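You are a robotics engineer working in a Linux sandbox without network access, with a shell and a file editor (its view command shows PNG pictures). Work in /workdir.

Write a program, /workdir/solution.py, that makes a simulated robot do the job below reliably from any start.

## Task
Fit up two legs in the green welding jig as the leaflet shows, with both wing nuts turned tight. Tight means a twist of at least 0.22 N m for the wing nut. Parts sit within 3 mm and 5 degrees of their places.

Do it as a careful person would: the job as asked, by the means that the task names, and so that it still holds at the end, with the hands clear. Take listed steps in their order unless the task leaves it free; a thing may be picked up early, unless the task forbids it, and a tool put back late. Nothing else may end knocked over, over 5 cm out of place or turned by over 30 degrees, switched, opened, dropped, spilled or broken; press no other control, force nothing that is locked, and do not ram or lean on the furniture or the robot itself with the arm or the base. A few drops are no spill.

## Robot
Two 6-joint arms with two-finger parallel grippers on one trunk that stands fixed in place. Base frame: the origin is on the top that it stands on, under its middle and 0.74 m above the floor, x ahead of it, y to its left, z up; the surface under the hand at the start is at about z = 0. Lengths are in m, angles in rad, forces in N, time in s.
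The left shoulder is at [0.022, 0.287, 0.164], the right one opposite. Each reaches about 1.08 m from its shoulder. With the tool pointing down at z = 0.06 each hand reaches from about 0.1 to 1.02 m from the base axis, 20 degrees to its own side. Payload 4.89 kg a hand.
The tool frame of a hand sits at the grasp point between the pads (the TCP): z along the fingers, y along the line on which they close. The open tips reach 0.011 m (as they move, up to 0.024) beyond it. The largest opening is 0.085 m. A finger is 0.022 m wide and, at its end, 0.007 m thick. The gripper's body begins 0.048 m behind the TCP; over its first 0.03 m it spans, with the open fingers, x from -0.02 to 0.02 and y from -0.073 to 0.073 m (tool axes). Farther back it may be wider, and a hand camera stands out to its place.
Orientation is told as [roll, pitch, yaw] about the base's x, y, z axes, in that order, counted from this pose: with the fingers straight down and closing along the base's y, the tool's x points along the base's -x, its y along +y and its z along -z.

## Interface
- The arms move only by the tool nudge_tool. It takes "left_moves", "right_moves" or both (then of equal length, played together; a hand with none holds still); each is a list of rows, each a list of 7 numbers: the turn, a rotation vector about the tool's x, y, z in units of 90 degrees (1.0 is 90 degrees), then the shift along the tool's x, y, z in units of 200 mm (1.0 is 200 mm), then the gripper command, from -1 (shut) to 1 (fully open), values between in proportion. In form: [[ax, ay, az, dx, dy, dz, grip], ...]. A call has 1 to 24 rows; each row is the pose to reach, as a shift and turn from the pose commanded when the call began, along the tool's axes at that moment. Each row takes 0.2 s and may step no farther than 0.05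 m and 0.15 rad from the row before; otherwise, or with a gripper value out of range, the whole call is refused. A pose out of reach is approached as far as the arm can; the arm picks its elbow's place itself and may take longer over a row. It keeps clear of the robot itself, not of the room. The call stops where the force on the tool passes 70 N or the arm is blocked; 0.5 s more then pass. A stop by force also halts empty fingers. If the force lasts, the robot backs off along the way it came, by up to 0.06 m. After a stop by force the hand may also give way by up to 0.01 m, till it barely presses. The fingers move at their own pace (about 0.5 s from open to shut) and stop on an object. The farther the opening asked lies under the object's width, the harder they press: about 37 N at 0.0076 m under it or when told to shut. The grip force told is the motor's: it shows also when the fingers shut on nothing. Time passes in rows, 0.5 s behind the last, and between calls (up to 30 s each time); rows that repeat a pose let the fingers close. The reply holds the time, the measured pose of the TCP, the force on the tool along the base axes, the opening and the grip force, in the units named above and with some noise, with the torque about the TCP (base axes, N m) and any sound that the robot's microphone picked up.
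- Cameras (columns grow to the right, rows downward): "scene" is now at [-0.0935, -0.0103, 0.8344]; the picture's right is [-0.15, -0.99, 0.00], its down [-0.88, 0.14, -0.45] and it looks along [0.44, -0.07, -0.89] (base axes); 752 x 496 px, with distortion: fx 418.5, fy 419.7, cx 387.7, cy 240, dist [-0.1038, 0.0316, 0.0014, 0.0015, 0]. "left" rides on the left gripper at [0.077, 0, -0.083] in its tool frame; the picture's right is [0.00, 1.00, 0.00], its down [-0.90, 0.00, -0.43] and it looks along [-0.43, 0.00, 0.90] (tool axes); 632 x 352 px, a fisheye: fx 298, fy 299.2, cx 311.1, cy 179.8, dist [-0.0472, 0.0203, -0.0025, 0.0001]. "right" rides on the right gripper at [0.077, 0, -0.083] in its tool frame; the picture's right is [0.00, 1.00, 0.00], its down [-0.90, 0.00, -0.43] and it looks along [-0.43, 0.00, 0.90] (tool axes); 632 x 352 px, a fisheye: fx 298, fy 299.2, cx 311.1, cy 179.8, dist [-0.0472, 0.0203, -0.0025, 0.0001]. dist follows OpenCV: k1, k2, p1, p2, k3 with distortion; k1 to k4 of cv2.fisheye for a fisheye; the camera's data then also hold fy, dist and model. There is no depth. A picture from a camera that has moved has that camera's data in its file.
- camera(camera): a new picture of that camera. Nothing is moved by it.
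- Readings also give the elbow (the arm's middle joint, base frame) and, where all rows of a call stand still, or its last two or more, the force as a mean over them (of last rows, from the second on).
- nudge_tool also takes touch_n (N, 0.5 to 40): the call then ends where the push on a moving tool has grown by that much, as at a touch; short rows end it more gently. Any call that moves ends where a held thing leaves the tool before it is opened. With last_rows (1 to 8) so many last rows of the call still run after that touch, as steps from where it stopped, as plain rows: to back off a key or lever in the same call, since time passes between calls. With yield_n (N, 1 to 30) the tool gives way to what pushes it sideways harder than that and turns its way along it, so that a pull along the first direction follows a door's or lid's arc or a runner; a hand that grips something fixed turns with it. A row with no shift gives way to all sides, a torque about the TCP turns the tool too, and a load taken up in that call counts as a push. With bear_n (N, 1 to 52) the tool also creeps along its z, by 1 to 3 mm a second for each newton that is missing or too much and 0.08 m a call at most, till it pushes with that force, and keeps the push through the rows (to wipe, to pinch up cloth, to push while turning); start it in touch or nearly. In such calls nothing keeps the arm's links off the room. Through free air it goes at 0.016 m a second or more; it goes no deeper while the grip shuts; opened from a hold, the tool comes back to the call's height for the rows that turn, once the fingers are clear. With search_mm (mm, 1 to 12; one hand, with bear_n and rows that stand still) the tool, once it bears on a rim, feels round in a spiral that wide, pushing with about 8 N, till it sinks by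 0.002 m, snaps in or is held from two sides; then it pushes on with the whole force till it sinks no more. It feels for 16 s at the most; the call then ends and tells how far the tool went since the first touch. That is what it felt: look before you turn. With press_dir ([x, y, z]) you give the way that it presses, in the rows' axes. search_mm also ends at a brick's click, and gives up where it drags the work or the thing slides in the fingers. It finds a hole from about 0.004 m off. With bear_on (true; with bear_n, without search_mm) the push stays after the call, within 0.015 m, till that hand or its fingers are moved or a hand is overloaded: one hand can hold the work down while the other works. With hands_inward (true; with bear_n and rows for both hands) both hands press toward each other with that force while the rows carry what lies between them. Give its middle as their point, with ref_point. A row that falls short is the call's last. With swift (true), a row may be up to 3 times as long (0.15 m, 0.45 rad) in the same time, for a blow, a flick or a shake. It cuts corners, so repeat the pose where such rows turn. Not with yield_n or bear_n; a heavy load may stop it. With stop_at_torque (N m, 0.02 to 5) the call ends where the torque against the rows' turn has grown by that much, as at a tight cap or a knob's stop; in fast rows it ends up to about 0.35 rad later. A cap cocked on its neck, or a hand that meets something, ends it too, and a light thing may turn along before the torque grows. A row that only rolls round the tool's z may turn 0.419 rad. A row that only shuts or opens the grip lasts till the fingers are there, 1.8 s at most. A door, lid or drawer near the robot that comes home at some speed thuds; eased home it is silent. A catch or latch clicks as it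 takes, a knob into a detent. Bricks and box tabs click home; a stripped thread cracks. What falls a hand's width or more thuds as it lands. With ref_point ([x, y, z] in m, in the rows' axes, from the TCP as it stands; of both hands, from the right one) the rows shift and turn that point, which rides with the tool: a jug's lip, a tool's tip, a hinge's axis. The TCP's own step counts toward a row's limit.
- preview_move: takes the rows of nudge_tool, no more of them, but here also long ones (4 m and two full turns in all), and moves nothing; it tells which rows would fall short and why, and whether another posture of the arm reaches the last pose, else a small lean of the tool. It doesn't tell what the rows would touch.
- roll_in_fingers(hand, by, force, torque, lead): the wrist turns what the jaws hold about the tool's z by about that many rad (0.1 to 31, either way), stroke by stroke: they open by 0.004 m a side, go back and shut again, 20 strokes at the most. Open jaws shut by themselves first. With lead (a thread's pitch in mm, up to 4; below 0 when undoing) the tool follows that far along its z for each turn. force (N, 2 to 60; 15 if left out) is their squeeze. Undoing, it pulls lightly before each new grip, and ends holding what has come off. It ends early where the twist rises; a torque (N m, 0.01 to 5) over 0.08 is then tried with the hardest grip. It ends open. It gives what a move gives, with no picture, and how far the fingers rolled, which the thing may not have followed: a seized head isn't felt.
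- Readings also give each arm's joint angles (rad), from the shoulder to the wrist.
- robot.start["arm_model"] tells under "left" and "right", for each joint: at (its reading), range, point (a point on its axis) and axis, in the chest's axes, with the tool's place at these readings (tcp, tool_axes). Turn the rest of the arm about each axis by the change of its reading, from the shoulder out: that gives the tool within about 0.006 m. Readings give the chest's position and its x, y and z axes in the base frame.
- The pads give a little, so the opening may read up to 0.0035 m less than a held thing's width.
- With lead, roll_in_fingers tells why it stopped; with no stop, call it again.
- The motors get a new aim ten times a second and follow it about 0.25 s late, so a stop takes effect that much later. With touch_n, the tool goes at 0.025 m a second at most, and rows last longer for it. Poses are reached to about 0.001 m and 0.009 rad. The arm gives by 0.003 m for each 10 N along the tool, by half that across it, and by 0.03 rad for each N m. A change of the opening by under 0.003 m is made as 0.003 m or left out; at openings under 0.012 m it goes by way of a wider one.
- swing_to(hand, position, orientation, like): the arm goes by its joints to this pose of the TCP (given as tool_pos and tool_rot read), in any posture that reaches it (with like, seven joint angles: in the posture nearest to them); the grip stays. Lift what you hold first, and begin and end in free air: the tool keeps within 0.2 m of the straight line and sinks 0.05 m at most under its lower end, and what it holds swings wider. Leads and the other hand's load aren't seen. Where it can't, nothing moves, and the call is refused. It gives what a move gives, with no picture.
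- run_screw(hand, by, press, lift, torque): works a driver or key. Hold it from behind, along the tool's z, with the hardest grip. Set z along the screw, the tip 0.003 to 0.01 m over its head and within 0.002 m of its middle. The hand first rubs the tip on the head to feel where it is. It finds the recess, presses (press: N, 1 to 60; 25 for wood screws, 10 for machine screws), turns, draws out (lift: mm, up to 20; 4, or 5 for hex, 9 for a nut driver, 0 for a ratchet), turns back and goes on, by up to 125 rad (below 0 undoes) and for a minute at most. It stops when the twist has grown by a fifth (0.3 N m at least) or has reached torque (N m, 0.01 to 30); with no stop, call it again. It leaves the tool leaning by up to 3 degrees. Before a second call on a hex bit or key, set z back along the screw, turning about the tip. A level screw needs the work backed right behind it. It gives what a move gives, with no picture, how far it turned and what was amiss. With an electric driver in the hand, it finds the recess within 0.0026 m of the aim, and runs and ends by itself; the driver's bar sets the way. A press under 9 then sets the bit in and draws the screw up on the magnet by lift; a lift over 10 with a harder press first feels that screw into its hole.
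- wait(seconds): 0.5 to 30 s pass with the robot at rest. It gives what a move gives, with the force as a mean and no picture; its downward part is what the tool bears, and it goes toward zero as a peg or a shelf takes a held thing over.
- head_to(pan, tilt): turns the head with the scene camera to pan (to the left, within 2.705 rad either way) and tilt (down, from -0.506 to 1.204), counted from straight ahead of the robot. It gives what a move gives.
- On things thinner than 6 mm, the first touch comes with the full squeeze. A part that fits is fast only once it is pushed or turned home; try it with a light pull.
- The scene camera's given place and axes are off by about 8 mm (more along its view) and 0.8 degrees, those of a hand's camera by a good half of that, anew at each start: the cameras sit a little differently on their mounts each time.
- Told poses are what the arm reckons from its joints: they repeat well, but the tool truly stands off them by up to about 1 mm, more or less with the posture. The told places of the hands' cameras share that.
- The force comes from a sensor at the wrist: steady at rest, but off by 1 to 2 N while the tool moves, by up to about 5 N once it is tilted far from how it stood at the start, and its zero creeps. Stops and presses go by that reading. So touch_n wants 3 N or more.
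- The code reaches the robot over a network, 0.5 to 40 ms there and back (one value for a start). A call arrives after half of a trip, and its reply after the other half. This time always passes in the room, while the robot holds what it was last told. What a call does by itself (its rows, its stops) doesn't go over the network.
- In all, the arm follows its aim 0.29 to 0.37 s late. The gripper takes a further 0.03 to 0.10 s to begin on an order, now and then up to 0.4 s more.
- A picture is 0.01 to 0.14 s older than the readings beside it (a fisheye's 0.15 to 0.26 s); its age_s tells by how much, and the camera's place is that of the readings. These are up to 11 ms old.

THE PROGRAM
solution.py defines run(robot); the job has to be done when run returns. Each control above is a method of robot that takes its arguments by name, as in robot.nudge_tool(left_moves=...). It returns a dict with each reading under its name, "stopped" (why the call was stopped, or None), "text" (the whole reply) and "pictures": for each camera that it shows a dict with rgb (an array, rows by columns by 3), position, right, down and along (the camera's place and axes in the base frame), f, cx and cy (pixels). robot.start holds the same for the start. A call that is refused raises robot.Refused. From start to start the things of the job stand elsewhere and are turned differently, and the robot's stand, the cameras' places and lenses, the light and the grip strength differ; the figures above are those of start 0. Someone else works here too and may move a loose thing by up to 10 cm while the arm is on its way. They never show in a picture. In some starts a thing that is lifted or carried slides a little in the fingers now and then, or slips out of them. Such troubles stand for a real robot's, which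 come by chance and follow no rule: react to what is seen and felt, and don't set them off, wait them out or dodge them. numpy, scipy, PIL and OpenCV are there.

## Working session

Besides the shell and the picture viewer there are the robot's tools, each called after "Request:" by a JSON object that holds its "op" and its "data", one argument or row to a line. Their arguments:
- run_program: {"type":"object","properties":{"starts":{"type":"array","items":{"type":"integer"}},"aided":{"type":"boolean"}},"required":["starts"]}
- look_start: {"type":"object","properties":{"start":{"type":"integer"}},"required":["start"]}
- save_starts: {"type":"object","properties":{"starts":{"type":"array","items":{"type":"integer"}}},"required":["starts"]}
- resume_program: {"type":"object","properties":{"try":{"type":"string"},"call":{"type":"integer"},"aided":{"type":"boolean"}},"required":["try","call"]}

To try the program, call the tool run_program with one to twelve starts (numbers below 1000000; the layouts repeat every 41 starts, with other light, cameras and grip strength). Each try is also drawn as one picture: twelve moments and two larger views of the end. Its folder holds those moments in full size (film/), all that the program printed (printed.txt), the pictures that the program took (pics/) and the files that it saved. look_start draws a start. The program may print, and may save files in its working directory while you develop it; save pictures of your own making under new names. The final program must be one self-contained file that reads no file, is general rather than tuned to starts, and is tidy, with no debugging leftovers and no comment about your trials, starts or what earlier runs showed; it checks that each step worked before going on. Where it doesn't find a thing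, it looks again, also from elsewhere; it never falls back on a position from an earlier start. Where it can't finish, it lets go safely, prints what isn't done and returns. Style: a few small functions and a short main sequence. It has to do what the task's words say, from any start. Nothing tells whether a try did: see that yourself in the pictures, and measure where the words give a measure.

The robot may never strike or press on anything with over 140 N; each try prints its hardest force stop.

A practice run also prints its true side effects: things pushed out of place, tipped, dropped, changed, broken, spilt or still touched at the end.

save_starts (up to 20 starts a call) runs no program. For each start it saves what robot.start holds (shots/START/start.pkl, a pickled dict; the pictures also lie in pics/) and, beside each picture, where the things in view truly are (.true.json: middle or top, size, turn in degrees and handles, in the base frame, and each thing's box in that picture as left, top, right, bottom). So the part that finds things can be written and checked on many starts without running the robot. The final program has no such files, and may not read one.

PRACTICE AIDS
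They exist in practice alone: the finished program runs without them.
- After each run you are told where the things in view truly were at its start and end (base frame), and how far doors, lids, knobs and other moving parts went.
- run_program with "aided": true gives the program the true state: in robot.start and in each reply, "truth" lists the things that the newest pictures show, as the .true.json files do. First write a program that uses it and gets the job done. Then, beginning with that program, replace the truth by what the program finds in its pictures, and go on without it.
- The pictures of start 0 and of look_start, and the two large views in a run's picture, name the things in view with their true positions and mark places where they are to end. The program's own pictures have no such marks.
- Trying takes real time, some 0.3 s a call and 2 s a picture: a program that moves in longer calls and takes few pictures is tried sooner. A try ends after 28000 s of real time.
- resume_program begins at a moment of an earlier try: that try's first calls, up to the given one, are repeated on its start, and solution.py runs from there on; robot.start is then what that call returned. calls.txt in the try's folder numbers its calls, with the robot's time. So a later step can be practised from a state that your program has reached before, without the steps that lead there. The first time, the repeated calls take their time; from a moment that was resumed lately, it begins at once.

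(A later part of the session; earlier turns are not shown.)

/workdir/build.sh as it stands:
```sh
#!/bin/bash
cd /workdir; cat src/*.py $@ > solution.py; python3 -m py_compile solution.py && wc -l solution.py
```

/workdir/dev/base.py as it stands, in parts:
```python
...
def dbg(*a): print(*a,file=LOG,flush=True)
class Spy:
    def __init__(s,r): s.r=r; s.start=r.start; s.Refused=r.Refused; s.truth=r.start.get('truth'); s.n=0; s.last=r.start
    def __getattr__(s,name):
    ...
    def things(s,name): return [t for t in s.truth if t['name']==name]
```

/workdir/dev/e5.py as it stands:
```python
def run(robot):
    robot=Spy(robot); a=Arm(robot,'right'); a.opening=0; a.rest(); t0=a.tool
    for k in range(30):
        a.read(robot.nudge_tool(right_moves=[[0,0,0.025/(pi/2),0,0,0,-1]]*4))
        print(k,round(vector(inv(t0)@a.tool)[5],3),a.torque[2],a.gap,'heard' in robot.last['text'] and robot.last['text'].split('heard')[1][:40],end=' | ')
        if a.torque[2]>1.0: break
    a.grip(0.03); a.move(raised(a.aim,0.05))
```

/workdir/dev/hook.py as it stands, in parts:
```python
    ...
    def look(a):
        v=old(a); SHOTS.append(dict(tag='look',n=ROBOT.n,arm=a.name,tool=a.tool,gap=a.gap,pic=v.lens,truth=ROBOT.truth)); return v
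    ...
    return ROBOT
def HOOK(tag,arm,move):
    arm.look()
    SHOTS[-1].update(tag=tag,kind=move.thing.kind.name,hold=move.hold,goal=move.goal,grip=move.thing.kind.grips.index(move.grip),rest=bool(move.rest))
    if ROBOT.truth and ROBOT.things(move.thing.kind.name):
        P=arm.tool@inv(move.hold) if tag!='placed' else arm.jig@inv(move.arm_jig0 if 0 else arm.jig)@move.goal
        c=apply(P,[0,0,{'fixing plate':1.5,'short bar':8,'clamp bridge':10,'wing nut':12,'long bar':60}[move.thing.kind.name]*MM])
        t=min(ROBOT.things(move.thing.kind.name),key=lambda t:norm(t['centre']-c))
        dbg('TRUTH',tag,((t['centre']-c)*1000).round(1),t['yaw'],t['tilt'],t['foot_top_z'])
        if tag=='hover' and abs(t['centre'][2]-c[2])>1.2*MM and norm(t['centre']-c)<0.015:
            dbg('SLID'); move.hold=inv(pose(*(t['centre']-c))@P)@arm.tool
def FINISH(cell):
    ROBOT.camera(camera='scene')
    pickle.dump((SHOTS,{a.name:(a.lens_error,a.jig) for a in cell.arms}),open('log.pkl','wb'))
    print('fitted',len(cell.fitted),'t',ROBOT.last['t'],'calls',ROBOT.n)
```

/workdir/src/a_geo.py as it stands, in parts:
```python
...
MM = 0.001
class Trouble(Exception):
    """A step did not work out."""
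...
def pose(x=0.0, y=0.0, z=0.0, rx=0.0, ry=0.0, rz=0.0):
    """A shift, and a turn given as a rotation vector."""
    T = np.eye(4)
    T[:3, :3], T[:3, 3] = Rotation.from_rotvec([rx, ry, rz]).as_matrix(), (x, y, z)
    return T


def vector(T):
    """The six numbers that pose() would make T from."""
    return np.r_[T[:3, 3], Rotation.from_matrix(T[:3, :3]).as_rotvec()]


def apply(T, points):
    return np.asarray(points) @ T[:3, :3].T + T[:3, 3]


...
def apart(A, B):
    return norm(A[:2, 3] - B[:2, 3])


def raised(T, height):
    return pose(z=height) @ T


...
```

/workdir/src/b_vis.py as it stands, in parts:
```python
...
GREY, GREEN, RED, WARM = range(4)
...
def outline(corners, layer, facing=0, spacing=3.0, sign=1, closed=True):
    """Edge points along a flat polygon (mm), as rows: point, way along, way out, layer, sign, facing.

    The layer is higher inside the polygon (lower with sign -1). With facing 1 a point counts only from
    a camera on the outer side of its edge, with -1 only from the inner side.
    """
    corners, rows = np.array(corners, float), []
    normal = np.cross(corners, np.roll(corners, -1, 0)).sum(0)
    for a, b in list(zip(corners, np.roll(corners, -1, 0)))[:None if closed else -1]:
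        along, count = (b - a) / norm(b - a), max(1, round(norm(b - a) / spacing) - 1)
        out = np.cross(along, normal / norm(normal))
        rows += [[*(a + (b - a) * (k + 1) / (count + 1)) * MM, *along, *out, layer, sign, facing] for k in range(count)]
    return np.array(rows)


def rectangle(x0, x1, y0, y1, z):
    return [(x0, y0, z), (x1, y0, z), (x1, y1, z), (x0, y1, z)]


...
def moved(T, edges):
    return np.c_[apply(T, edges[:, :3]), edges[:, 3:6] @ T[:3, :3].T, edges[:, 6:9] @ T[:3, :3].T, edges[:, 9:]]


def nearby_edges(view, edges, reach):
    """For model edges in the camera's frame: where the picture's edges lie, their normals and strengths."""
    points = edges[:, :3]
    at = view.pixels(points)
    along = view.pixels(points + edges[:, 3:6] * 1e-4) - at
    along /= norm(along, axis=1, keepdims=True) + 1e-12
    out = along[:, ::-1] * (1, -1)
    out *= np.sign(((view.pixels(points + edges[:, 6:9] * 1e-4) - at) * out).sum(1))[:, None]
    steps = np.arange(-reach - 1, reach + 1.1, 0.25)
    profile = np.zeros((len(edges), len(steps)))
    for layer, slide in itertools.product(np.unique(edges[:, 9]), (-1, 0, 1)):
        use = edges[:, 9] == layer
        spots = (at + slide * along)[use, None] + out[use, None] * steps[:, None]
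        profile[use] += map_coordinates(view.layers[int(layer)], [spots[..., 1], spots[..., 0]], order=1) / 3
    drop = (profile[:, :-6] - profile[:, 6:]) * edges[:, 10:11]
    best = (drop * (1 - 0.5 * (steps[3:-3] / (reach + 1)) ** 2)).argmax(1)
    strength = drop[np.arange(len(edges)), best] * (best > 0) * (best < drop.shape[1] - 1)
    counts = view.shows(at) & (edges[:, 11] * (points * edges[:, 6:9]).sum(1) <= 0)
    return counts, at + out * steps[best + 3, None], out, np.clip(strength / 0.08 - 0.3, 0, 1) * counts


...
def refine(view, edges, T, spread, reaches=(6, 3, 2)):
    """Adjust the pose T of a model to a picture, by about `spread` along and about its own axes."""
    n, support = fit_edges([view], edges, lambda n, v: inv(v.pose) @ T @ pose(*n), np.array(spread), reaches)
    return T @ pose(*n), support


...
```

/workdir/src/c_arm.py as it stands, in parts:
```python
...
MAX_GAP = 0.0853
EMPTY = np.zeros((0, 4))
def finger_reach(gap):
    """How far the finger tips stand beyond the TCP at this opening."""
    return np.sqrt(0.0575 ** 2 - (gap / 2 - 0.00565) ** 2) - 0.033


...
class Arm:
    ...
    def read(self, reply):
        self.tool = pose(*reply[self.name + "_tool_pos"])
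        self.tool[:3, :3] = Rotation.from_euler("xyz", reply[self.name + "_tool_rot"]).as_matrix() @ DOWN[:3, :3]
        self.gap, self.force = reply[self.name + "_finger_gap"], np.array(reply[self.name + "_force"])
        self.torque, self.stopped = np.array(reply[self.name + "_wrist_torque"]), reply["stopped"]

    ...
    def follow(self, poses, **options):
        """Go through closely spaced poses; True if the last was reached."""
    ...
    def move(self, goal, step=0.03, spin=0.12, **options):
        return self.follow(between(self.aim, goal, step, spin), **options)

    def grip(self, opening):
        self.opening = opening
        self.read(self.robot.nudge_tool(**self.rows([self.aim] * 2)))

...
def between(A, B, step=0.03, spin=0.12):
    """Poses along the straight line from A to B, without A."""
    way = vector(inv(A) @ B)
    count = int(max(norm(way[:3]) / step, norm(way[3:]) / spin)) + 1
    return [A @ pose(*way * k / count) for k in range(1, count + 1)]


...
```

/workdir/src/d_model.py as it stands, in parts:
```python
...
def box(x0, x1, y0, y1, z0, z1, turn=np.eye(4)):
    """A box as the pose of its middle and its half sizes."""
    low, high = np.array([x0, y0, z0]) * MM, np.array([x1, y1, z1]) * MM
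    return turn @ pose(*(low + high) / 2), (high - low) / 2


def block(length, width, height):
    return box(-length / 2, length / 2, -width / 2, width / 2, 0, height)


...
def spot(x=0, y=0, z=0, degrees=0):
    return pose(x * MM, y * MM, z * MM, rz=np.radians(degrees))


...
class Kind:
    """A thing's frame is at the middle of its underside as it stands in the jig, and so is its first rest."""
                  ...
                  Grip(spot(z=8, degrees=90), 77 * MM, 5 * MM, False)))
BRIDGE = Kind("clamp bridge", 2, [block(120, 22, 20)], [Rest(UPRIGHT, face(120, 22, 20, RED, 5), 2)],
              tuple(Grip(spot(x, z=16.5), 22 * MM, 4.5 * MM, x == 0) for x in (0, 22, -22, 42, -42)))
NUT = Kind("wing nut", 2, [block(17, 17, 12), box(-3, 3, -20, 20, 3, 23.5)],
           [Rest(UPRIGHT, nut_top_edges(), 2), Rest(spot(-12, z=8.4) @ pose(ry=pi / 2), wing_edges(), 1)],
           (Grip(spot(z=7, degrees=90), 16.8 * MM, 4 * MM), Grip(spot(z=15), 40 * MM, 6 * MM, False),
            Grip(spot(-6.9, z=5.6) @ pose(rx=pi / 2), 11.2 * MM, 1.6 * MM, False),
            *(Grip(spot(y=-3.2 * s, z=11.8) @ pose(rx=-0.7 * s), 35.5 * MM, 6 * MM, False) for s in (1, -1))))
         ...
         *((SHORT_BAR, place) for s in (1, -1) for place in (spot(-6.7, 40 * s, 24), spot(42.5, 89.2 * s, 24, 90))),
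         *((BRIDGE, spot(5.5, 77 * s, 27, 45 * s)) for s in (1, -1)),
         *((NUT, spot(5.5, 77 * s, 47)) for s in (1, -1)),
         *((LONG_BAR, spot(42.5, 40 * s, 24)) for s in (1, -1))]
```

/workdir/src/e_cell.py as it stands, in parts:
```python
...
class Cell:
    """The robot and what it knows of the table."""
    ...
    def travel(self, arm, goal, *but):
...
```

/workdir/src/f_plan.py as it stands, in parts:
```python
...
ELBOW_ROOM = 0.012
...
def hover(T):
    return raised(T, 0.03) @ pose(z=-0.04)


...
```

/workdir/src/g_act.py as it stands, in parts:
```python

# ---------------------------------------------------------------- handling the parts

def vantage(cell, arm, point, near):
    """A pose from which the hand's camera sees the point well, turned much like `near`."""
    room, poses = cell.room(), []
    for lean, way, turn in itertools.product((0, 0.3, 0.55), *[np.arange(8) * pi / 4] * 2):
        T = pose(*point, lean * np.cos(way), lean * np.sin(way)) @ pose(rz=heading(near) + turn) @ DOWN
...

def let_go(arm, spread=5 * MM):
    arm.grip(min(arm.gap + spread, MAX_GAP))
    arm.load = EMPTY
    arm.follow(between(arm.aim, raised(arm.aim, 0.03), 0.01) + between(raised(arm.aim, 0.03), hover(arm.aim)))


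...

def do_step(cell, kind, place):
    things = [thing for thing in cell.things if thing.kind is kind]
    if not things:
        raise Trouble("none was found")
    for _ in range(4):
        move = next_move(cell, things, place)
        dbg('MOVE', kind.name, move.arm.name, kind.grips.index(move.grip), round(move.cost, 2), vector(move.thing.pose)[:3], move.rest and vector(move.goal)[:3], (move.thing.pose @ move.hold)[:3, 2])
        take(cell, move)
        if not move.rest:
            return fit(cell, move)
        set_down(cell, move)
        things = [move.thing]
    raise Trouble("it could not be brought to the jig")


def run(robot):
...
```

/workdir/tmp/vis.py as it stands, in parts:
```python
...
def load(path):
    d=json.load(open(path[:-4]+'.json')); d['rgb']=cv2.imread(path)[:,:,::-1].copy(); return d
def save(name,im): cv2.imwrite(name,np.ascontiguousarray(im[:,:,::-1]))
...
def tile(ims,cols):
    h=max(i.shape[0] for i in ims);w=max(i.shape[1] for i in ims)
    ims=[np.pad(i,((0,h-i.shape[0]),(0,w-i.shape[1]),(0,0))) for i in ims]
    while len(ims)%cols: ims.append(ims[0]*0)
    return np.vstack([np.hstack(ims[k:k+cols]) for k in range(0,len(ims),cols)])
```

Request:
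{"op": "resume_program", "data": {
  "try": "014_start0",
  "call": 423
}}

```text
start 0: the program crashed; ended at 728 s after 1 calls; force stops 0; side effects: fu nut1 is still touched; picture: runs/015_start0/film.png
truly, at the start (base frame, m): fixing plate middle [0.36, 0.259, 0.02], turned -79.0 degrees; short bar middle [0.2, 0.333, 0.008], turned -90.0 degrees; short bar middle [0.177, 0.247, 0.008], turned -101.0 degrees; long bar middle [0.406, -0.319, 0.065], turned -93.0 degrees; clamp bridge middle [0.327, -0.48, 0.01], turned -82.0 degrees; fixing plate middle [0.376, 0.17, 0.02], turned -79.0 degrees; short bar middle [0.165, 0.107, 0.008], turned -90.0 degrees; short bar middle [0.192, 0.17, 0.008], turned -99.0 degrees; long bar middle [0.403, -0.379, 0.065], turned -93.0 degrees; clamp bridge middle [0.249, -0.355, 0.01], turned -88.0 degrees; wing nut middle [0.389, -0.219, 0.008], turned 11.0 degrees; wing nut middle [0.482, -0.387, 0.009], turned 44.0 degrees; leaflet middle [0.59, 0.072, 0.133], turned -103.0 degrees; plate stand middle [0.368, 0.215, 0.012], turned -79.0 degrees; post block middle [0.404, -0.349, 0.014], turned -93.0 degrees
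truly, at the end (base frame, m): fixing plate middle [0.343, 0.027, 0.026], turned -90.0 degrees; short bar middle [0.331, -0.09, 0.032], turned 90.0 degrees; short bar middle [0.38, -0.139, 0.032], turned 180.0 degrees; long bar middle [0.406, -0.319, 0.065], turned -93.0 degrees; clamp bridge middle [0.344, 0.027, 0.038], turned 45.0 degrees; fixing plate middle [0.344, -0.128, 0.026], turned 90.0 degrees; short bar middle [0.38, 0.039, 0.032], turned 0.0 degrees; short bar middle [0.331, -0.01, 0.032], turned -90.0 degrees; long bar middle [0.403, -0.379, 0.065], turned -93.0 degrees; clamp bridge middle [0.344, -0.127, 0.038], turned -45.0 degrees; wing nut middle [0.389, -0.219, 0.008], turned 11.0 degrees; wing nut middle [0.343, 0.027, 0.06], turned 27.0 degrees; plate stand middle [0.368, 0.215, 0.012], turned -80.0 degrees; leaflet middle [0.59, 0.072, 0.133], turned -103.0 degrees; post block middle [0.404, -0.349, 0.014], turned -93.0 degrees
Traceback (most recent call last):
  File "solution.py", line 913, in run
    robot=Spy(robot); a=Arm(robot,'right'); a.opening=0; a.rest(); t0=a.tool
                                                         ~~~~~~^^
  File "solution.py", line 314, in rest
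    self.read(self.robot.wait(seconds=seconds))
              ~~~~~~~~~~~~~~~^^^^^^^^^^^^^^^^^
  File "solution.py", line 906, in call
    dbg(f"#{s.n} t{rep['t']} {name[:5]} {side[0]}",len(kw.get(side+'_moves',[])),{k:v for k,v in kw.items() if 'moves' not in k} or '',rep[side+'_tool_pos'],rep[side+'_tool_rot'],'F',rep[side+'_force'],'T',rep[side+'_wrist_torque'],'gap',rep[side+'_finger_gap'],rep[side+'_grasp_force'],*extra)
                                         ~~~~^^^
TypeError: 'function' object is not subscriptable
```

```bash
cd /workdir && sed -i "s/s.n=0; s.last=r.start/s.n=0; s.last=r.start; s.side='left'/" dev/base.py && ./build.sh dev/base.py dev/e5.py
```

```text
918 solution.py
```

Request:
{"op": "resume_program", "data": {
  "try": "014_start0",
  "call": 423
}}

```text
start 0: the program ran to its end; ended at 775 s after 32 calls; force stops 0; side effects: none; picture: runs/016_start0/film.png
truly, at the start (base frame, m): fixing plate middle [0.36, 0.259, 0.02], turned -79.0 degrees; short bar middle [0.2, 0.333, 0.008], turned -90.0 degrees; short bar middle [0.177, 0.247, 0.008], turned -101.0 degrees; long bar middle [0.406, -0.319, 0.065], turned -93.0 degrees; clamp bridge middle [0.327, -0.48, 0.01], turned -82.0 degrees; fixing plate middle [0.376, 0.17, 0.02], turned -79.0 degrees; short bar middle [0.165, 0.107, 0.008], turned -90.0 degrees; short bar middle [0.192, 0.17, 0.008], turned -99.0 degrees; long bar middle [0.403, -0.379, 0.065], turned -93.0 degrees; clamp bridge middle [0.249, -0.355, 0.01], turned -88.0 degrees; wing nut middle [0.389, -0.219, 0.008], turned 11.0 degrees; wing nut middle [0.482, -0.387, 0.009], turned 44.0 degrees; leaflet middle [0.59, 0.072, 0.133], turned -103.0 degrees; plate stand middle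 [0.368, 0.215, 0.012], turned -79.0 degrees; post block middle [0.404, -0.349, 0.014], turned -93.0 degrees
truly, at the end (base frame, m): fixing plate middle [0.343, 0.027, 0.026], turned -90.0 degrees; short bar middle [0.331, -0.09, 0.032], turned 90.0 degrees; short bar middle [0.38, -0.139, 0.032], turned 180.0 degrees; long bar middle [0.406, -0.319, 0.065], turned -93.0 degrees; clamp bridge middle [0.344, 0.027, 0.038], turned 45.0 degrees; fixing plate middle [0.344, -0.128, 0.026], turned 90.0 degrees; short bar middle [0.38, 0.039, 0.032], turned 0.0 degrees; short bar middle [0.331, -0.01, 0.032], turned -90.0 degrees; long bar middle [0.403, -0.379, 0.065], turned -93.0 degrees; clamp bridge middle [0.344, -0.127, 0.038], turned -45.0 degrees; wing nut middle [0.389, -0.219, 0.008], turned 11.0 degrees; wing nut middle [0.343, 0.027, 0.06], turned -8.0 degrees; plate stand middle [0.368, 0.215, 0.012], turned -80.0 degrees; leaflet middle [0.59, 0.072, 0.133], turned -103.0 degrees; post block middle [0.404, -0.349, 0.014], turned -93.0 degrees
0 0.022 0.11 0.0168 False | 1 0.045 0.14 0.0168 False | 2 0.073 0.16 0.0168 False | 3 0.092 0.26 0.0168 False | 4 0.12 0.22 0.0168 False | 5 0.143 0.27 0.0168 False | 6 0.171 0.29 0.0168 False | 7 0.192 0.31 0.0173 False | 8 0.216 0.34 0.0173 False | 9 0.241 0.38 0.0173 False | 10 0.264 0.39 0.0173 False | 11 0.286 0.46 0.0173 False | 12 0.314 0.47 0.0173 False | 13 0.333 0.52 0.0173 False | 14 0.361 0.54 0.0173 False | 15 0.384 0.55 0.0173 False | 16 0.41 0.63 0.0175 False | 17 0.434 0.64 0.0175 False | 18 0.459 0.66 0.0175 False | 19 0.485 0.65 0.0175 False | 20 0.506 0.71 0.0175 False | 21 0.527 0.76 0.0175 False | 22 0.551 0.8 0.0175 False | 23 0.576 0.87 0.0175 False | 24 0.598 0.87 0.0175 False | 25 0.624 0.9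 0.0175 False | 26 0.651 0.87 0.0175 False | 27 0.675 1.0 0.018 False | 28 0.7 1.05 0.018 False |
```

```bash
cd /workdir
python3 - <<'E'
p='src/b_vis.py'; s=open(p).read()
s=s.replace('''    drop = (profile[:, :-6] - profile[:, 6:]) * edges[:, 10:11]
''','''    drop = profile[:, :-6] - profile[:, 6:]
    drop = np.where(edges[:, 10:11], drop * edges[:, 10:11], abs(drop))
''')
s=s.replace('''    The layer is higher inside the polygon (lower with sign -1). With facing 1 a point counts only from
    a camera on the outer side of its edge, with -1 only from the inner side.''','''    The layer is higher inside the polygon (lower with sign -1, either with 0). With facing 1 a point
    counts only from a camera on the outer side of its edge, with -1 only from the inner side.''')
open(p,'w').write(s)

p='src/d_model.py'; s=open(p).read()
s=s.replace('''Kind("clamp bridge", 2, [block(120, 22, 20)]''','''Kind("clamp bridge", 2, [box(-60, 60, -11, 11, 13, 20), block(50, 22, 13)]''')
s=s.replace("spot(5.5, 77 * s, 27, 45 * s)","spot(5.5, 77 * s, 27.7, 45 * s)").replace("spot(5.5, 77 * s, 47)","spot(5.5, 77 * s, 47.7)")
open(p,'w').write(s)

p='src/g_act.py'; s=open(p).read()
a=s.index('def let_go'); b=s.index('def do_step')
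s=s[:a]+'''def sides_in_view(kind, eye):
    """The outlines of those sides of a thing's body that face a point in its frame."""
    (T, half), edges = kind.boxes[0], []
    for axis, side in enumerate(apply(inv(T), eye) / half):
        if abs(side) > 1:
            corners = np.roll(rectangle(-1, 1, -1, 1, np.sign(side)), axis + 1, axis=1) * half / MM
            edges.append(moved(T, outline(corners, GREY, spacing=2, sign=0)))
    return np.vstack(edges)


def gauge(move):
    """Make sure that the thing is still held, and see how far it has slid in the fingers."""
    arm, kind = move.arm, move.thing.kind
    view = arm.look()
    if abs(arm.gap - move.grip.width) > 3 * MM:
        raise Trouble("it slipped from the fingers")
    if kind is NUT:
        return
    held = arm.tool @ inv(move.hold)
    pads = arm.tool @ pose(z=finger_reach(arm.gap) - move.grip.bite)
    edges = moved(inv(pads) @ held, sides_in_view(kind, apply(inv(held), view.pose[:3, 3])))
    fits = [refine(view, edges, raised(pads, -slide * MM), (0.0004, 0.0003, 0.0004, 0.002, 0.006, 0.002), (3, 2))
            for slide in (0, 2, 4, 6, 8)]
    found, support = max(fits, key=lambda fit: fit[1])
    dbg('GAUGE', np.round([f[1] for f in fits], 2), vector(inv(pads) @ found) * 1000)


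def let_go(arm, spread=5 * MM):
    arm.grip(min(arm.gap + spread, MAX_GAP))
    arm.load = EMPTY
    arm.follow(between(arm.aim, raised(arm.aim, 0.03), 0.01) + between(raised(arm.aim, 0.03), hover(arm.aim)))


def set_down(cell, move):
    """Put the held thing on the table."""
    arm, goal = move.arm, move.goal @ move.hold
    cell.travel(arm, hover(goal), move.thing)
    HOOK('hover', arm, move)
    arm.move(raised(goal, 0.03))
    arm.move(raised(goal, 0.012), step=0.005, touch_n=5)
    arm.move(raised(goal, -0.003), step=0.0015, touch_n=3)
    dbg('SET', vector(inv(goal) @ arm.tool) * 1000)
    if arm.tool[2, 3] > goal[2, 3] + 10 * MM:
        raise Trouble("it did not come to rest on the table")
    let_go(arm, ELBOW_ROOM)
    move.thing.pose, move.thing.rest = move.goal, move.rest


def lower_into(arm, goal):
    """Lower the held part till it bears, feeling for the opening if it stops short; True if it went home."""
    arm.move(raised(goal, -0.002), step=0.002, touch_n=8)
    dbg('LOWER', vector(inv(goal) @ arm.tool) * 1000, arm.force)
    for feel in ({"yield_n": 3}, {"search_mm": 3}):
        arm.follow([arm.aim] * 8, bear_n=8, **feel)
        dbg('BEAR', feel, vector(inv(goal) @ arm.tool) * 1000, arm.force)
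        if abs(arm.tool[2, 3] - goal[2, 3]) < 1.5 * MM:
            return True
    return False


def start_nut(arm, seat):
    """Feel the held nut onto its stud; True if it has gone over the stud's end."""
    arm.move(raised(seat, THREAD - 0.002), step=0.002, touch_n=6)
    dbg('LOWER', vector(inv(seat) @ arm.tool) * 1000, arm.force)
    arm.follow([arm.aim] * 3, bear_n=8, search_mm=3)
    dbg('START', vector(inv(seat) @ arm.tool) * 1000, arm.force, arm.stopped)
    return "sank" in str(arm.stopped) and apart(arm.tool, seat) < 2.5 * MM


def screw_down(arm, seat):
    """Turn the nut in the fingers clockwise, by half turns, until it is tight."""
    for stroke in range(1, 19):
        start = arm.aim
        half_turn = [start @ pose(z=PITCH * k / 48, rz=pi * k / 24) for k in range(1, 25)]
        arm.follow(half_turn, stop_at_torque=0.3)
        dbg('TURN', stroke, (arm.tool[2, 3] - seat[2, 3]) * 1000, arm.torque, arm.force, arm.gap, arm.stopped and 'stop')
        while abs(vector(inv(arm.aim) @ half_turn[-1])[5]) > 0.04 and arm.torque[2] < TIGHT:
            arm.follow([arm.aim @ pose(rz=0.07)] * 3)
            dbg('CREEP', arm.torque, arm.force, arm.gap)
        if arm.torque[2] >= TIGHT:
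            if stroke * PITCH / 2 < THREAD - 2 * MM:
                raise Trouble("the nut jammed on its stud")
            return
        arm.grip(0.052)
        start = raised(start, seat[2, 3] + max(THREAD - stroke * PITCH / 2, 0) - start[2, 3])
        arm.follow([start @ pose(rz=pi * k / 24) for k in range(23, -1, -1)])
        arm.grip(0)
    raise Trouble("the nut did not get tight")


def fit(cell, move):
    """Put the held part in its place in the jig."""
    arm, thing = move.arm, move.thing
    place = arm.jig @ inv(cell.arms[0].jig) @ move.goal
    cell.travel(arm, raised(place @ move.hold, 0.067 - place[2, 3]), thing)
    for _ in range(3):
        gauge(move)
        HOOK('hover', arm, move)
        seat = place @ move.hold
        if (start_nut if thing.kind is NUT else lower_into)(arm, seat):
            break
        arm.move(raised(seat, 0.067 - place[2, 3]), step=0.008)
    else:
        raise Trouble("it did not go home")
    if thing.kind is NUT:
        screw_down(arm, seat)
    let_go(arm)
    HOOK('placed', arm, move)
    thing.pose = place
    cell.things.remove(thing)
    cell.fitted.append(thing)


'''+s[b:]
s=s.replace('''handling the parts

''','''handling the parts

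THREAD, PITCH, TIGHT = 7.3 * MM, 1.25 * MM, 0.4


''')
open(p,'w').write(s)
p='dev/hook.py'; s=open(p).read()
s=s.replace("""def HOOK(tag,arm,move):
    arm.look()
""","""def HOOK(tag,arm,move):
    if tag=='gripped': return
    if not (tag=='hover' and not move.rest): arm.look()
""")
s=s.replace("def FINISH(cell):\n","def FINISH(cell): pass\n_run=run\n_Cell=Cell\ndef Cell(r):\n    global CELL\n    CELL=_Cell(r); return CELL\ndef run(robot):\n    try: _run(robot)\n    finally: _finish(CELL)\ndef _finish(cell):\n")
s=s.replace("dbg('SLID');","dbg('SLID');").replace("norm(t['centre']-c)<0.015:","norm(t['centre']-c)<0.015 and move.thing.kind is not NUT and not move.rest:")
open(p,'w').write(s)
E
./build.sh dev/base.py dev/hook.py; cat > tmp/m.py <<'E'
import sys,glob; sys.path.insert(0,'/workdir/tmp')
from vis import *
L=[l for l in open('/workdir/runs/014_start0/dev.txt')]
k=0;out=[]
for i,l in enumerate(L):
    if ' camera ' in l:
        k+=1
        if L[i+1].startswith('TRUTH'): out.append((k,L[i+1].split()[1]))
P=sorted(glob.glob('/workdir/runs/014_start0/pics/*.png'))[3:]
save('/workdir/tmp/a.png',tile([load(P[k-1])['rgb'] for k in (60,70,65,74,78,79)],2))
E
python3 tmp/m.py
```

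```text
990 solution.py
```

View /workdir/tmp/a.png

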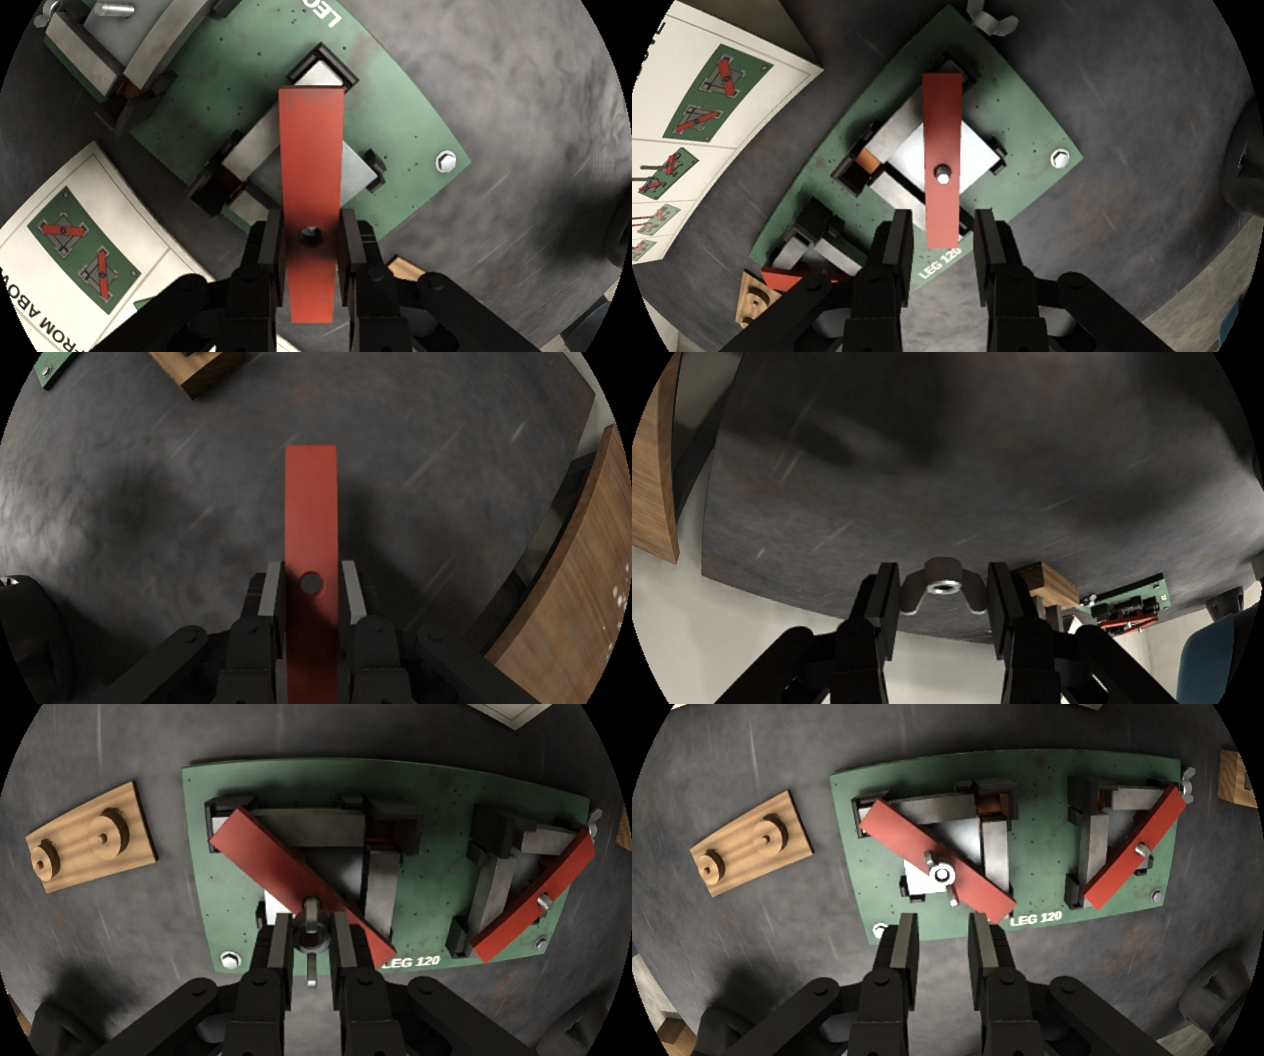

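```bash
cd /workdir && sed -i 's/block(50, 22, 13)/block(120, 22, 13)/' src/d_model.py && ./build.sh dev/base.py dev/hook.py
```

```text
990 solution.py
```

Request:
{"op": "run_program", "data": {
  "starts": [8,3,10,11],
  "aided": true
}}

```text
start 8: the program crashed; ended at 1002 s after 567 calls; force stops 0; side effects: none; picture: runs/017_start8/film.png
truly, at the start (base frame, m): fixing plate middle [0.392, 0.359, 0.02], turned -73.0 degrees; short bar middle [0.288, 0.385, 0.008], turned -106.0 degrees; short bar middle [0.369, 0.205, 0.008], turned -80.0 degrees; long bar middle [0.493, -0.202, 0.065], turned -98.0 degrees; clamp bridge middle [0.171, -0.251, 0.01], turned -71.0 degrees; fixing plate middle [0.419, 0.273, 0.02], turned -73.0 degrees; short bar middle [0.235, 0.245, 0.008], turned -81.0 degrees; short bar middle [0.17, 0.145, 0.008], turned -119.0 degrees; long bar middle [0.485, -0.261, 0.065], turned -98.0 degrees; clamp bridge middle [0.47, -0.032, 0.01], turned -139.0 degrees; wing nut middle [0.367, -0.284, 0.009], turned 67.0 degrees; wing nut middle [0.491, -0.38, 0.009], turned 158.0 degrees; leaflet middle [0.657, 0.077, 0.133], turned -88.0 degrees; plate stand middle [0.406, 0.316, 0.012], turned -73.0 degrees; post block middle [0.489, -0.231, 0.014], turned -98.0 degrees
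truly, at the end (base frame, m): fixing plate middle [0.344, 0.077, 0.026], turned -90.0 degrees; short bar middle [0.331, -0.04, 0.032], turned -90.0 degrees; short bar middle [0.38, 0.089, 0.032], turned 0.0 degrees; long bar middle [0.493, -0.202, 0.065], turned -98.0 degrees; clamp bridge middle [0.342, -0.078, 0.038], turned 135.0 degrees; fixing plate middle [0.344, -0.077, 0.026], turned 0.0 degrees; short bar middle [0.38, -0.09, 0.032], turned 0.0 degrees; short bar middle [0.331, 0.04, 0.032], turned -90.0 degrees; long bar middle [0.485, -0.261, 0.065], turned -98.0 degrees; clamp bridge middle [0.344, 0.077, 0.038], turned 45.0 degrees; wing nut middle [0.343, 0.077, 0.063], turned 9.0 degrees; wing nut middle [0.343, -0.077, 0.066], turned 41.0 degrees; post block middle [0.489, -0.231, 0.014], turned -98.0 degrees; leaflet middle [0.657, 0.077, 0.133], turned -88.0 degrees; plate stand middle [0.406, 0.316, 0.012], turned -73.0 degrees
fitted 9 t 1002.2 calls 566
Traceback (most recent call last):
  File "solution.py", line 985, in run
    try: _run(robot)
         ~~~~^^^^^^^
  File "solution.py", line 920, in run
    do_step(cell, kind, place)
    ~~~~~~~^^^^^^^^^^^^^^^^^^^
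  File "solution.py", line 907, in do_step
    return fit(cell, move)
  File "solution.py", line 890, in fit
    screw_down(arm, seat)
    ~~~~~~~~~~^^^^^^^^^^^
  File "solution.py", line 870, in screw_down
    arm.follow([start @ pose(rz=pi * k / 24) for k in range(23, -1, -1)])
    ~~~~~~~~~~^^^^^^^^^^^^^^^^^^^^^^^^^^^^^^^^^^^^^^^^^^^^^^^^^^^^^^^^^^^
  File "solution.py", line 299, in follow
    self.read(self.robot.nudge_tool(**self.rows(part), **options))
              ~~~~~~~~~~~~~~~~~~~~~^^^^^^^^^^^^^^^^^^^^^^^^^^^^^^
  File "solution.py", line 945, in call
    rep=getattr(s.r,name)(**kw); s.n+=1
Refused: row 1 steps farther than a row can; nothing moved

start 3: the program crashed; ended at 577 s after 323 calls; force stops 0; side effects: none; picture: runs/017_start3/film.png
truly, at the start (base frame, m): fixing plate middle [0.47, 0.176, 0.02], turned -81.0 degrees; short bar middle [0.193, 0.338, 0.008], turned -69.0 degrees; short bar middle [0.373, 0.269, 0.008], turned -52.0 degrees; long bar middle [0.32, -0.259, 0.065], turned -82.0 degrees; clamp bridge middle [0.192, -0.025, 0.01], turned -61.0 degrees; fixing plate middle [0.483, 0.087, 0.02], turned -81.0 degrees; short bar middle [0.374, 0.211, 0.008], turned -84.0 degrees; short bar middle [0.183, 0.165, 0.008], turned -60.0 degrees; long bar middle [0.329, -0.318, 0.065], turned -82.0 degrees; clamp bridge middle [0.161, -0.3, 0.01], turned 135.0 degrees; wing nut middle [0.498, -0.065, 0.009], turned 155.0 degrees; wing nut middle [0.466, -0.264, 0.009], turned 122.0 degrees; plate stand middle [0.477, 0.132, 0.012], turned -81.0 degrees; leaflet middle [0.642, -0.063, 0.133], turned -92.0 degrees; post block middle [0.324, -0.288, 0.014], turned -82.0 degrees
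truly, at the end (base frame, m): fixing plate middle [0.343, 0.026, 0.026], turned -90.0 degrees; short bar middle [0.38, -0.139, 0.032], turned -180.0 degrees; short bar middle [0.38, 0.039, 0.032], turned 0.0 degrees; long bar middle [0.32, -0.259, 0.065], turned -82.0 degrees; clamp bridge middle [0.343, 0.027, 0.038], turned -135.0 degrees; fixing plate middle [0.343, -0.127, 0.026], turned 90.0 degrees; short bar middle [0.331, -0.09, 0.032], turned 90.0 degrees; short bar middle [0.331, -0.01, 0.032], turned 90.0 degrees; long bar middle [0.329, -0.318, 0.065], turned -82.0 degrees; clamp bridge middle [0.342, -0.128, 0.038], turned -45.0 degrees; wing nut middle [0.498, -0.065, 0.009], turned 155.0 degrees; wing nut middle [0.44, -0.502, 0.012], turned 146.0 degrees; post block middle [0.324, -0.288, 0.014], turned -82.0 degrees
wing nut: the fingers met something on the way down
fitted 8 t 576.9 calls 323
Traceback (most recent call last):
  File "solution.py", line 920, in run
    do_step(cell, kind, place)
    ~~~~~~~^^^^^^^^^^^^^^^^^^^
  File "solution.py", line 905, in do_step
    take(cell, move)
    ~~~~^^^^^^^^^^^^
  File "solution.py", line 773, in take
    raise Trouble("the fingers met something on the way down")
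<run_path>.Trouble: the fingers met something on the way down

During handling of the above exception, another exception occurred:

Traceback (most recent call last):
  File "solution.py", line 985, in run
    try: _run(robot)
         ~~~~^^^^^^^
  File "solution.py", line 929, in run
    cell.survey()
    ~~~~~~~~~~~^^
  File "solution.py", line 563, in survey
    mine = self.overviews(arm)
  File "solution.py", line 538, in overviews
    return [self.view_from(arm, pose(x, y * arm.side, z, rz=turn * arm.side) @ DOWN) for x, y, z, turn in OVERVIEWS]
            ~~~~~~~~~~~~~~^^^^^^^^^^^^^^^^^^^^^^^^^^^^^^^^^^^^^^^^^^^^^^^^^^^^^^^^^^
  File "solution.py", line 533, in view_from
    self.travel(arm, goal)
    ~~~~~~~~~~~^^^^^^^^^^^
  File "solution.py", line 525, in travel
    self.travel(other, other.park)
    ~~~~~~~~~~~^^^^^^^^^^^^^^^^^^^
  File "solution.py", line 529, in travel
    raise Trouble(f"the {arm.name} arm did not get through")
<run_path>.Trouble: the right arm did not get through

start 10: the program ran to its end; ended at 1033 s after 548 calls; force stops 0; side effects: none; picture: runs/017_start10/film.png
truly, at the start (base frame, m): fixing plate middle [0.471, 0.275, 0.02], turned -73.0 degrees; short bar middle [0.143, 0.312, 0.008], turned -65.0 degrees; short bar middle [0.339, 0.28, 0.008], turned -98.0 degrees; long bar middle [0.382, -0.338, 0.065], turned -102.0 degrees; clamp bridge middle [0.275, -0.321, 0.01], turned 69.0 degrees; fixing plate middle [0.497, 0.189, 0.02], turned -73.0 degrees; short bar middle [0.193, 0.088, 0.008], turned -106.0 degrees; short bar middle [0.372, 0.149, 0.008], turned -108.0 degrees; long bar middle [0.37, -0.397, 0.065], turned -102.0 degrees; clamp bridge middle [0.185, -0.34, 0.01], turned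 99.0 degrees; wing nut middle [0.346, -0.267, 0.009], turned -152.0 degrees; wing nut middle [0.461, -0.392, 0.009], turned -168.0 degrees; leaflet middle [0.642, -0.088, 0.133], turned -95.0 degrees; post block middle [0.376, -0.367, 0.014], turned -102.0 degrees; plate stand middle [0.484, 0.232, 0.012], turned -73.0 degrees
truly, at the end (base frame, m): fixing plate middle [0.343, 0.027, 0.026], turned -90.0 degrees; short bar middle [0.38, -0.14, 0.032], turned 0.0 degrees; short bar middle [0.38, 0.039, 0.032], turned -180.0 degrees; long bar middle [0.382, -0.338, 0.065], turned -102.0 degrees; clamp bridge middle [0.344, 0.026, 0.038], turned 45.0 degrees; fixing plate middle [0.343, -0.127, 0.026], turned -90.0 degrees; short bar middle [0.331, -0.01, 0.032], turned 90.0 degrees; short bar middle [0.33, -0.091, 0.032], turned 90.0 degrees; long bar middle [0.37, -0.397, 0.065], turned -102.0 degrees; clamp bridge middle [0.343, -0.128, 0.038], turned 135.0 degrees; wing nut middle [0.496, -0.565, 0.012], turned -85.0 degrees; wing nut middle [0.341, -0.562, 0.012], turned 146.0 degrees; post block middle [0.376, -0.367, 0.014], turned -102.0 degrees; plate stand middle [0.484, 0.232, 0.012], turned -73.0 degrees
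fixing plate: it slipped from the fingers
wing nut: it slipped from the fingers
wing nut: the fingers did not close on it
wing nut: none was found
fitted 8 t 1033.0 calls 548

start 11: the program ran to its end; ended at 819 s after 421 calls; force stops 0; side effects: none; picture: runs/017_start11/film.png
truly, at the start (base frame, m): fixing plate middle [0.366, 0.365, 0.02], turned -74.0 degrees; short bar middle [0.17, 0.364, 0.008], turned -63.0 degrees; short bar middle [0.273, 0.366, 0.008], turned -116.0 degrees; long bar middle [0.42, -0.195, 0.065], turned -124.0 degrees; clamp bridge middle [0.16, -0.108, 0.01], turned -173.0 degrees; fixing plate middle [0.391, 0.279, 0.02], turned -74.0 degrees; short bar middle [0.275, 0.312, 0.008], turned -90.0 degrees; short bar middle [0.163, 0.202, 0.008], turned -89.0 degrees; long bar middle [0.386, -0.244, 0.065], turned -124.0 degrees; clamp bridge middle [0.455, 0.012, 0.01], turned 3.0 degrees; wing nut middle [0.58, -0.292, 0.009], turned 17.0 degrees; wing nut middle [0.281, -0.294, 0.009], turned 115.0 degrees; leaflet middle [0.636, 0.015, 0.133], turned -89.0 degrees; post block middle [0.403, -0.219, 0.014], turned -124.0 degrees; plate stand middle [0.379, 0.322, 0.012], turned -74.0 degrees
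truly, at the end (base frame, m): fixing plate middle [0.343, 0.127, 0.026], turned -90.0 degrees; short bar middle [0.352, 0.579, 0.008], turned -80.0 degrees; short bar middle [0.331, 0.091, 0.032], turned -90.0 degrees; long bar middle [0.42, -0.195, 0.065], turned -124.0 degrees; clamp bridge middle [0.16, -0.108, 0.01], turned -173.0 degrees; fixing plate middle [0.343, -0.027, 0.026], turned 180.0 degrees; short bar middle [0.38, 0.14, 0.032], turned -180.0 degrees; short bar middle [0.331, 0.01, 0.032], turned -90.0 degrees; long bar middle [0.386, -0.244, 0.065], turned -124.0 degrees; clamp bridge middle [0.455, 0.012, 0.01], turned 3.0 degrees; wing nut middle [0.58, -0.292, 0.009], turned 17.0 degrees; wing nut middle [0.281, -0.294, 0.009], turned 115.0 degrees; plate stand middle [0.379, 0.322, 0.012], turned -74.0 degrees; post block middle [0.403, -0.219, 0.014], turned -124.0 degrees
short bar: the left arm did not get through
short bar: it slipped from the fingers
short bar: the left arm did not get through
short bar: the left arm did not get through
fitted 5 t 819.1 calls 421
```

```bash
cd /workdir; grep -h -A1 GAUGE runs/017_start*/dev.txt | grep -v '^--' | paste - - | cut -c1-170
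```

```text
GAUGE [0.78 0.78 0.26 0.01 0.02] [-0.1837 -0.2547  0.0622 -0.3172  2.3629  0.6762]	TRUTH hover [ 0.4  1.3 -0.3] -90.0 0 [0.067, 0.07]
GAUGE [0.25 0.72 0.73 0.53 0.14] [-0.2979 -0.2984  3.6159  0.1597 -3.0628  0.0161]	TRUTH hover [ 0.3  0.8 -2.8] -90.0 0 [0.063, 0.067]
GAUGE [0.65 0.49 0.28 0.26 0.28] [ 0.0151 -0.8583  0.0888 -0.2802  0.1794 -0.0578]	TRUTH hover [ 0.   0.3 -0.2] 90.0 90 [0.067, 0.084]
GAUGE [0.78 0.38 0.32 0.36 0.37] [-0.4222 -0.4397 -0.2742 -0.1227 -0.0612 -0.5907]	TRUTH hover [0.3 0.4 0.6] -180.0 90 [0.067, 0.083]
GAUGE [0.71 0.68 0.25 0.22 0.17] [-0.0424 -0.0576  0.1672  0.03    1.4575 -0.1564]	TRUTH hover [-0.1 -0.1  0.4] 90.0 90 [0.066, 0.083]
GAUGE [0.65 0.64 0.44 0.23 0.19] [-0.0153 -0.3828  0.0448 -0.1656  1.1692 -0.183 ]	TRUTH hover [-0.4  0.3  0.1] 0.0 90 [0.068, 0.084]
GAUGE [0.69 0.77 0.45 0.38 0.38] [-0.0892 -0.356   1.6351 -0.0211 -2.1668 -0.3544]	TRUTH hover [ 0.7  1.2 -2.1] 45.0 0 [0.065, 0.086]
GAUGE [0.6  0.54 0.32 0.31 0.31] [0.3415 1.0641 0.2843 0.1016 1.836  1.3209]	TRUTH hover [ 1.2 -0.8  0.6] 135.0 0 [0.067, 0.088]
GAUGE [0.85 0.58 0.18 0.04 0.03] [ 0.0209 -0.1571 -0.1469  0.0905 -2.5573 -0.1106]	TRUTH hover [ 0.6 -0.8 -0. ] -90.0 0 [0.067, 0.071]
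GAUGE [0.89 0.53 0.34 0.03 0.06] [ 0.2686  0.3835 -0.1777 -0.0417 -6.2163 -0.1461]	TRUTH hover [-0.5  0.3 -0.6] 180.0 0 [0.068, 0.071]
GAUGE [0.72 0.63 0.3  0.33 0.23] [-0.3547 -0.2787 -0.0381 -0.0953  2.1584 -0.3813]	TRUTH hover [-0.  -0.   0.1] -90.0 90 [0.066, 0.082]
GAUGE [0.86 0.59 0.58 0.34 0.3 ] [ 0.4232  0.3996  0.093   0.1025 -3.9524  0.7999]	TRUTH hover [0.  0.4 0.4] -180.0 90 [0.067, 0.083]
GAUGE [0.82 0.8  0.66 0.37 0.32] [-0.5064 -0.1574 -0.1136 -0.083   3.0742  0.1934]	TRUTH hover [ 0.  -0.2 -0.8] -90.0 90 [0.065, 0.082]
GAUGE [0.83 0.42 0.33 0.02 0.03] [-0.4898  0.0051 -0.1998  0.0354  0.9328  0.037 ]	TRUTH hover [ 0.6 -0.5  0.1] -90.0 0 [0.066, 0.069]
GAUGE [0.24 0.35 0.13 0.06 0.06] [-0.8681 -0.2421  1.6738  0.1953  2.9249 -0.304 ]	TRUTH hover [ 0.3 -0.4  0.6] 90.0 1 [0.067, 0.071]
GAUGE [0.87 0.75 0.31 0.31 0.29] [-0.3326 -0.0827 -0.2858 -0.0029 -0.306  -0.571 ]	TRUTH hover [-0.3  0.1  0.6] 90.0 90 [0.068, 0.084]
GAUGE [0.64 0.41 0.19 0.19 0.2 ] [-0.0267  0.1176 -0.1266  0.0463 -0.5559  0.0024]	TRUTH hover [ 0.3 -0.3  0.4] 0.0 90 [0.067, 0.084]
GAUGE [0.78 0.68 0.27 0.25 0.26] [-0.1389  0.1172 -0.123   0.0838  0.2473 -0.1463]	TRUTH hover [ 0.1 -0.7  0.2] 90.0 90 [0.067, 0.083]
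GAUGE [0.61 0.49 0.18 0.18 0.25] [ 0.0115  0.1314 -0.1719  0.0413 -1.5697  0.11  ]	TRUTH hover [ 0.5 -0.2  0.1] -180.0 90 [0.068, 0.084]
GAUGE [0.65 0.51 0.41 0.33 0.31] [-0.1399  0.3323 -0.3804  0.0153 -3.0344  1.5772]	TRUTH hover [0.6 0.  0.7] -135.0 0 [0.066, 0.087]
GAUGE [0.58 0.43 0.38 0.37 0.33] [ 0.1564 -0.9612 -0.1241 -0.0778 -0.2619 -0.2879]	TRUTH hover [-0.7  1.4  0.4] -45.0 0 [0.067, 0.087]
GAUGE [0.85 0.84 0.16 0.04 0.06] [-0.2307 -0.0229  0.068  -0.1639  1.0007  0.5913]	TRUTH hover [0.2 0.2 0.1] -90.0 0 [0.068, 0.072]
GAUGE [0.65 0.36 0.3  0.31 0.05] [-0.0627 -0.1158  0.0568  0.3218  2.9788 -0.4145]	TRUTH hover [1.1 0.9 0.2] 0.0 1 [0.067, 0.071]
GAUGE [0.71 0.64 0.72 0.56 0.33] [-0.3798 -0.1568  3.7187 -0.0122 -0.2659 -0.4921]	TRUTH hover [ 0.8  0.2 -2. ] -90.0 90 [0.065, 0.081]
GAUGE [0.58 0.45 0.24 0.07 0.04] [ 0.0275 -0.2473 -0.0139 -0.0817  0.4553 -0.2599]	TRUTH hover [ 0.5  0.  -0. ] 0.0 90 [0.067, 0.083]
GAUGE [0.09 0.23 0.18 0.07 0.21] [-0.0732 -0.3347  1.8948 -0.0691 -0.8706 -0.1416]	TRUTH hover [ 0.3 -0.  -0.5] -90.0 90 [0.067, 0.083]
GAUGE [0.65 0.65 0.73 0.64 0.3 ] [-0.3628  0.0581  3.7126 -0.0134 -1.2604  0.3058]	TRUTH hover [-0.2  1.1 -3.1] 0.0 90 [0.062, 0.079]
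GAUGE [0.6  0.56 0.45 0.34 0.34] [ 0.0448  0.0313 -0.0383  0.0134 -1.0735  0.7499]	TRUTH hover [ 0.8  0.7 -0.1] 45.0 0 [0.067, 0.088]
GAUGE [0.54 0.37 0.32 0.29 0.37] [ 0.4596 -0.841  -0.1113 -0.0935 -3.1983 -0.8366]	TRUTH hover [ 0.1 -0.8 -0.1] 135.0 0 [0.066, 0.086]
```

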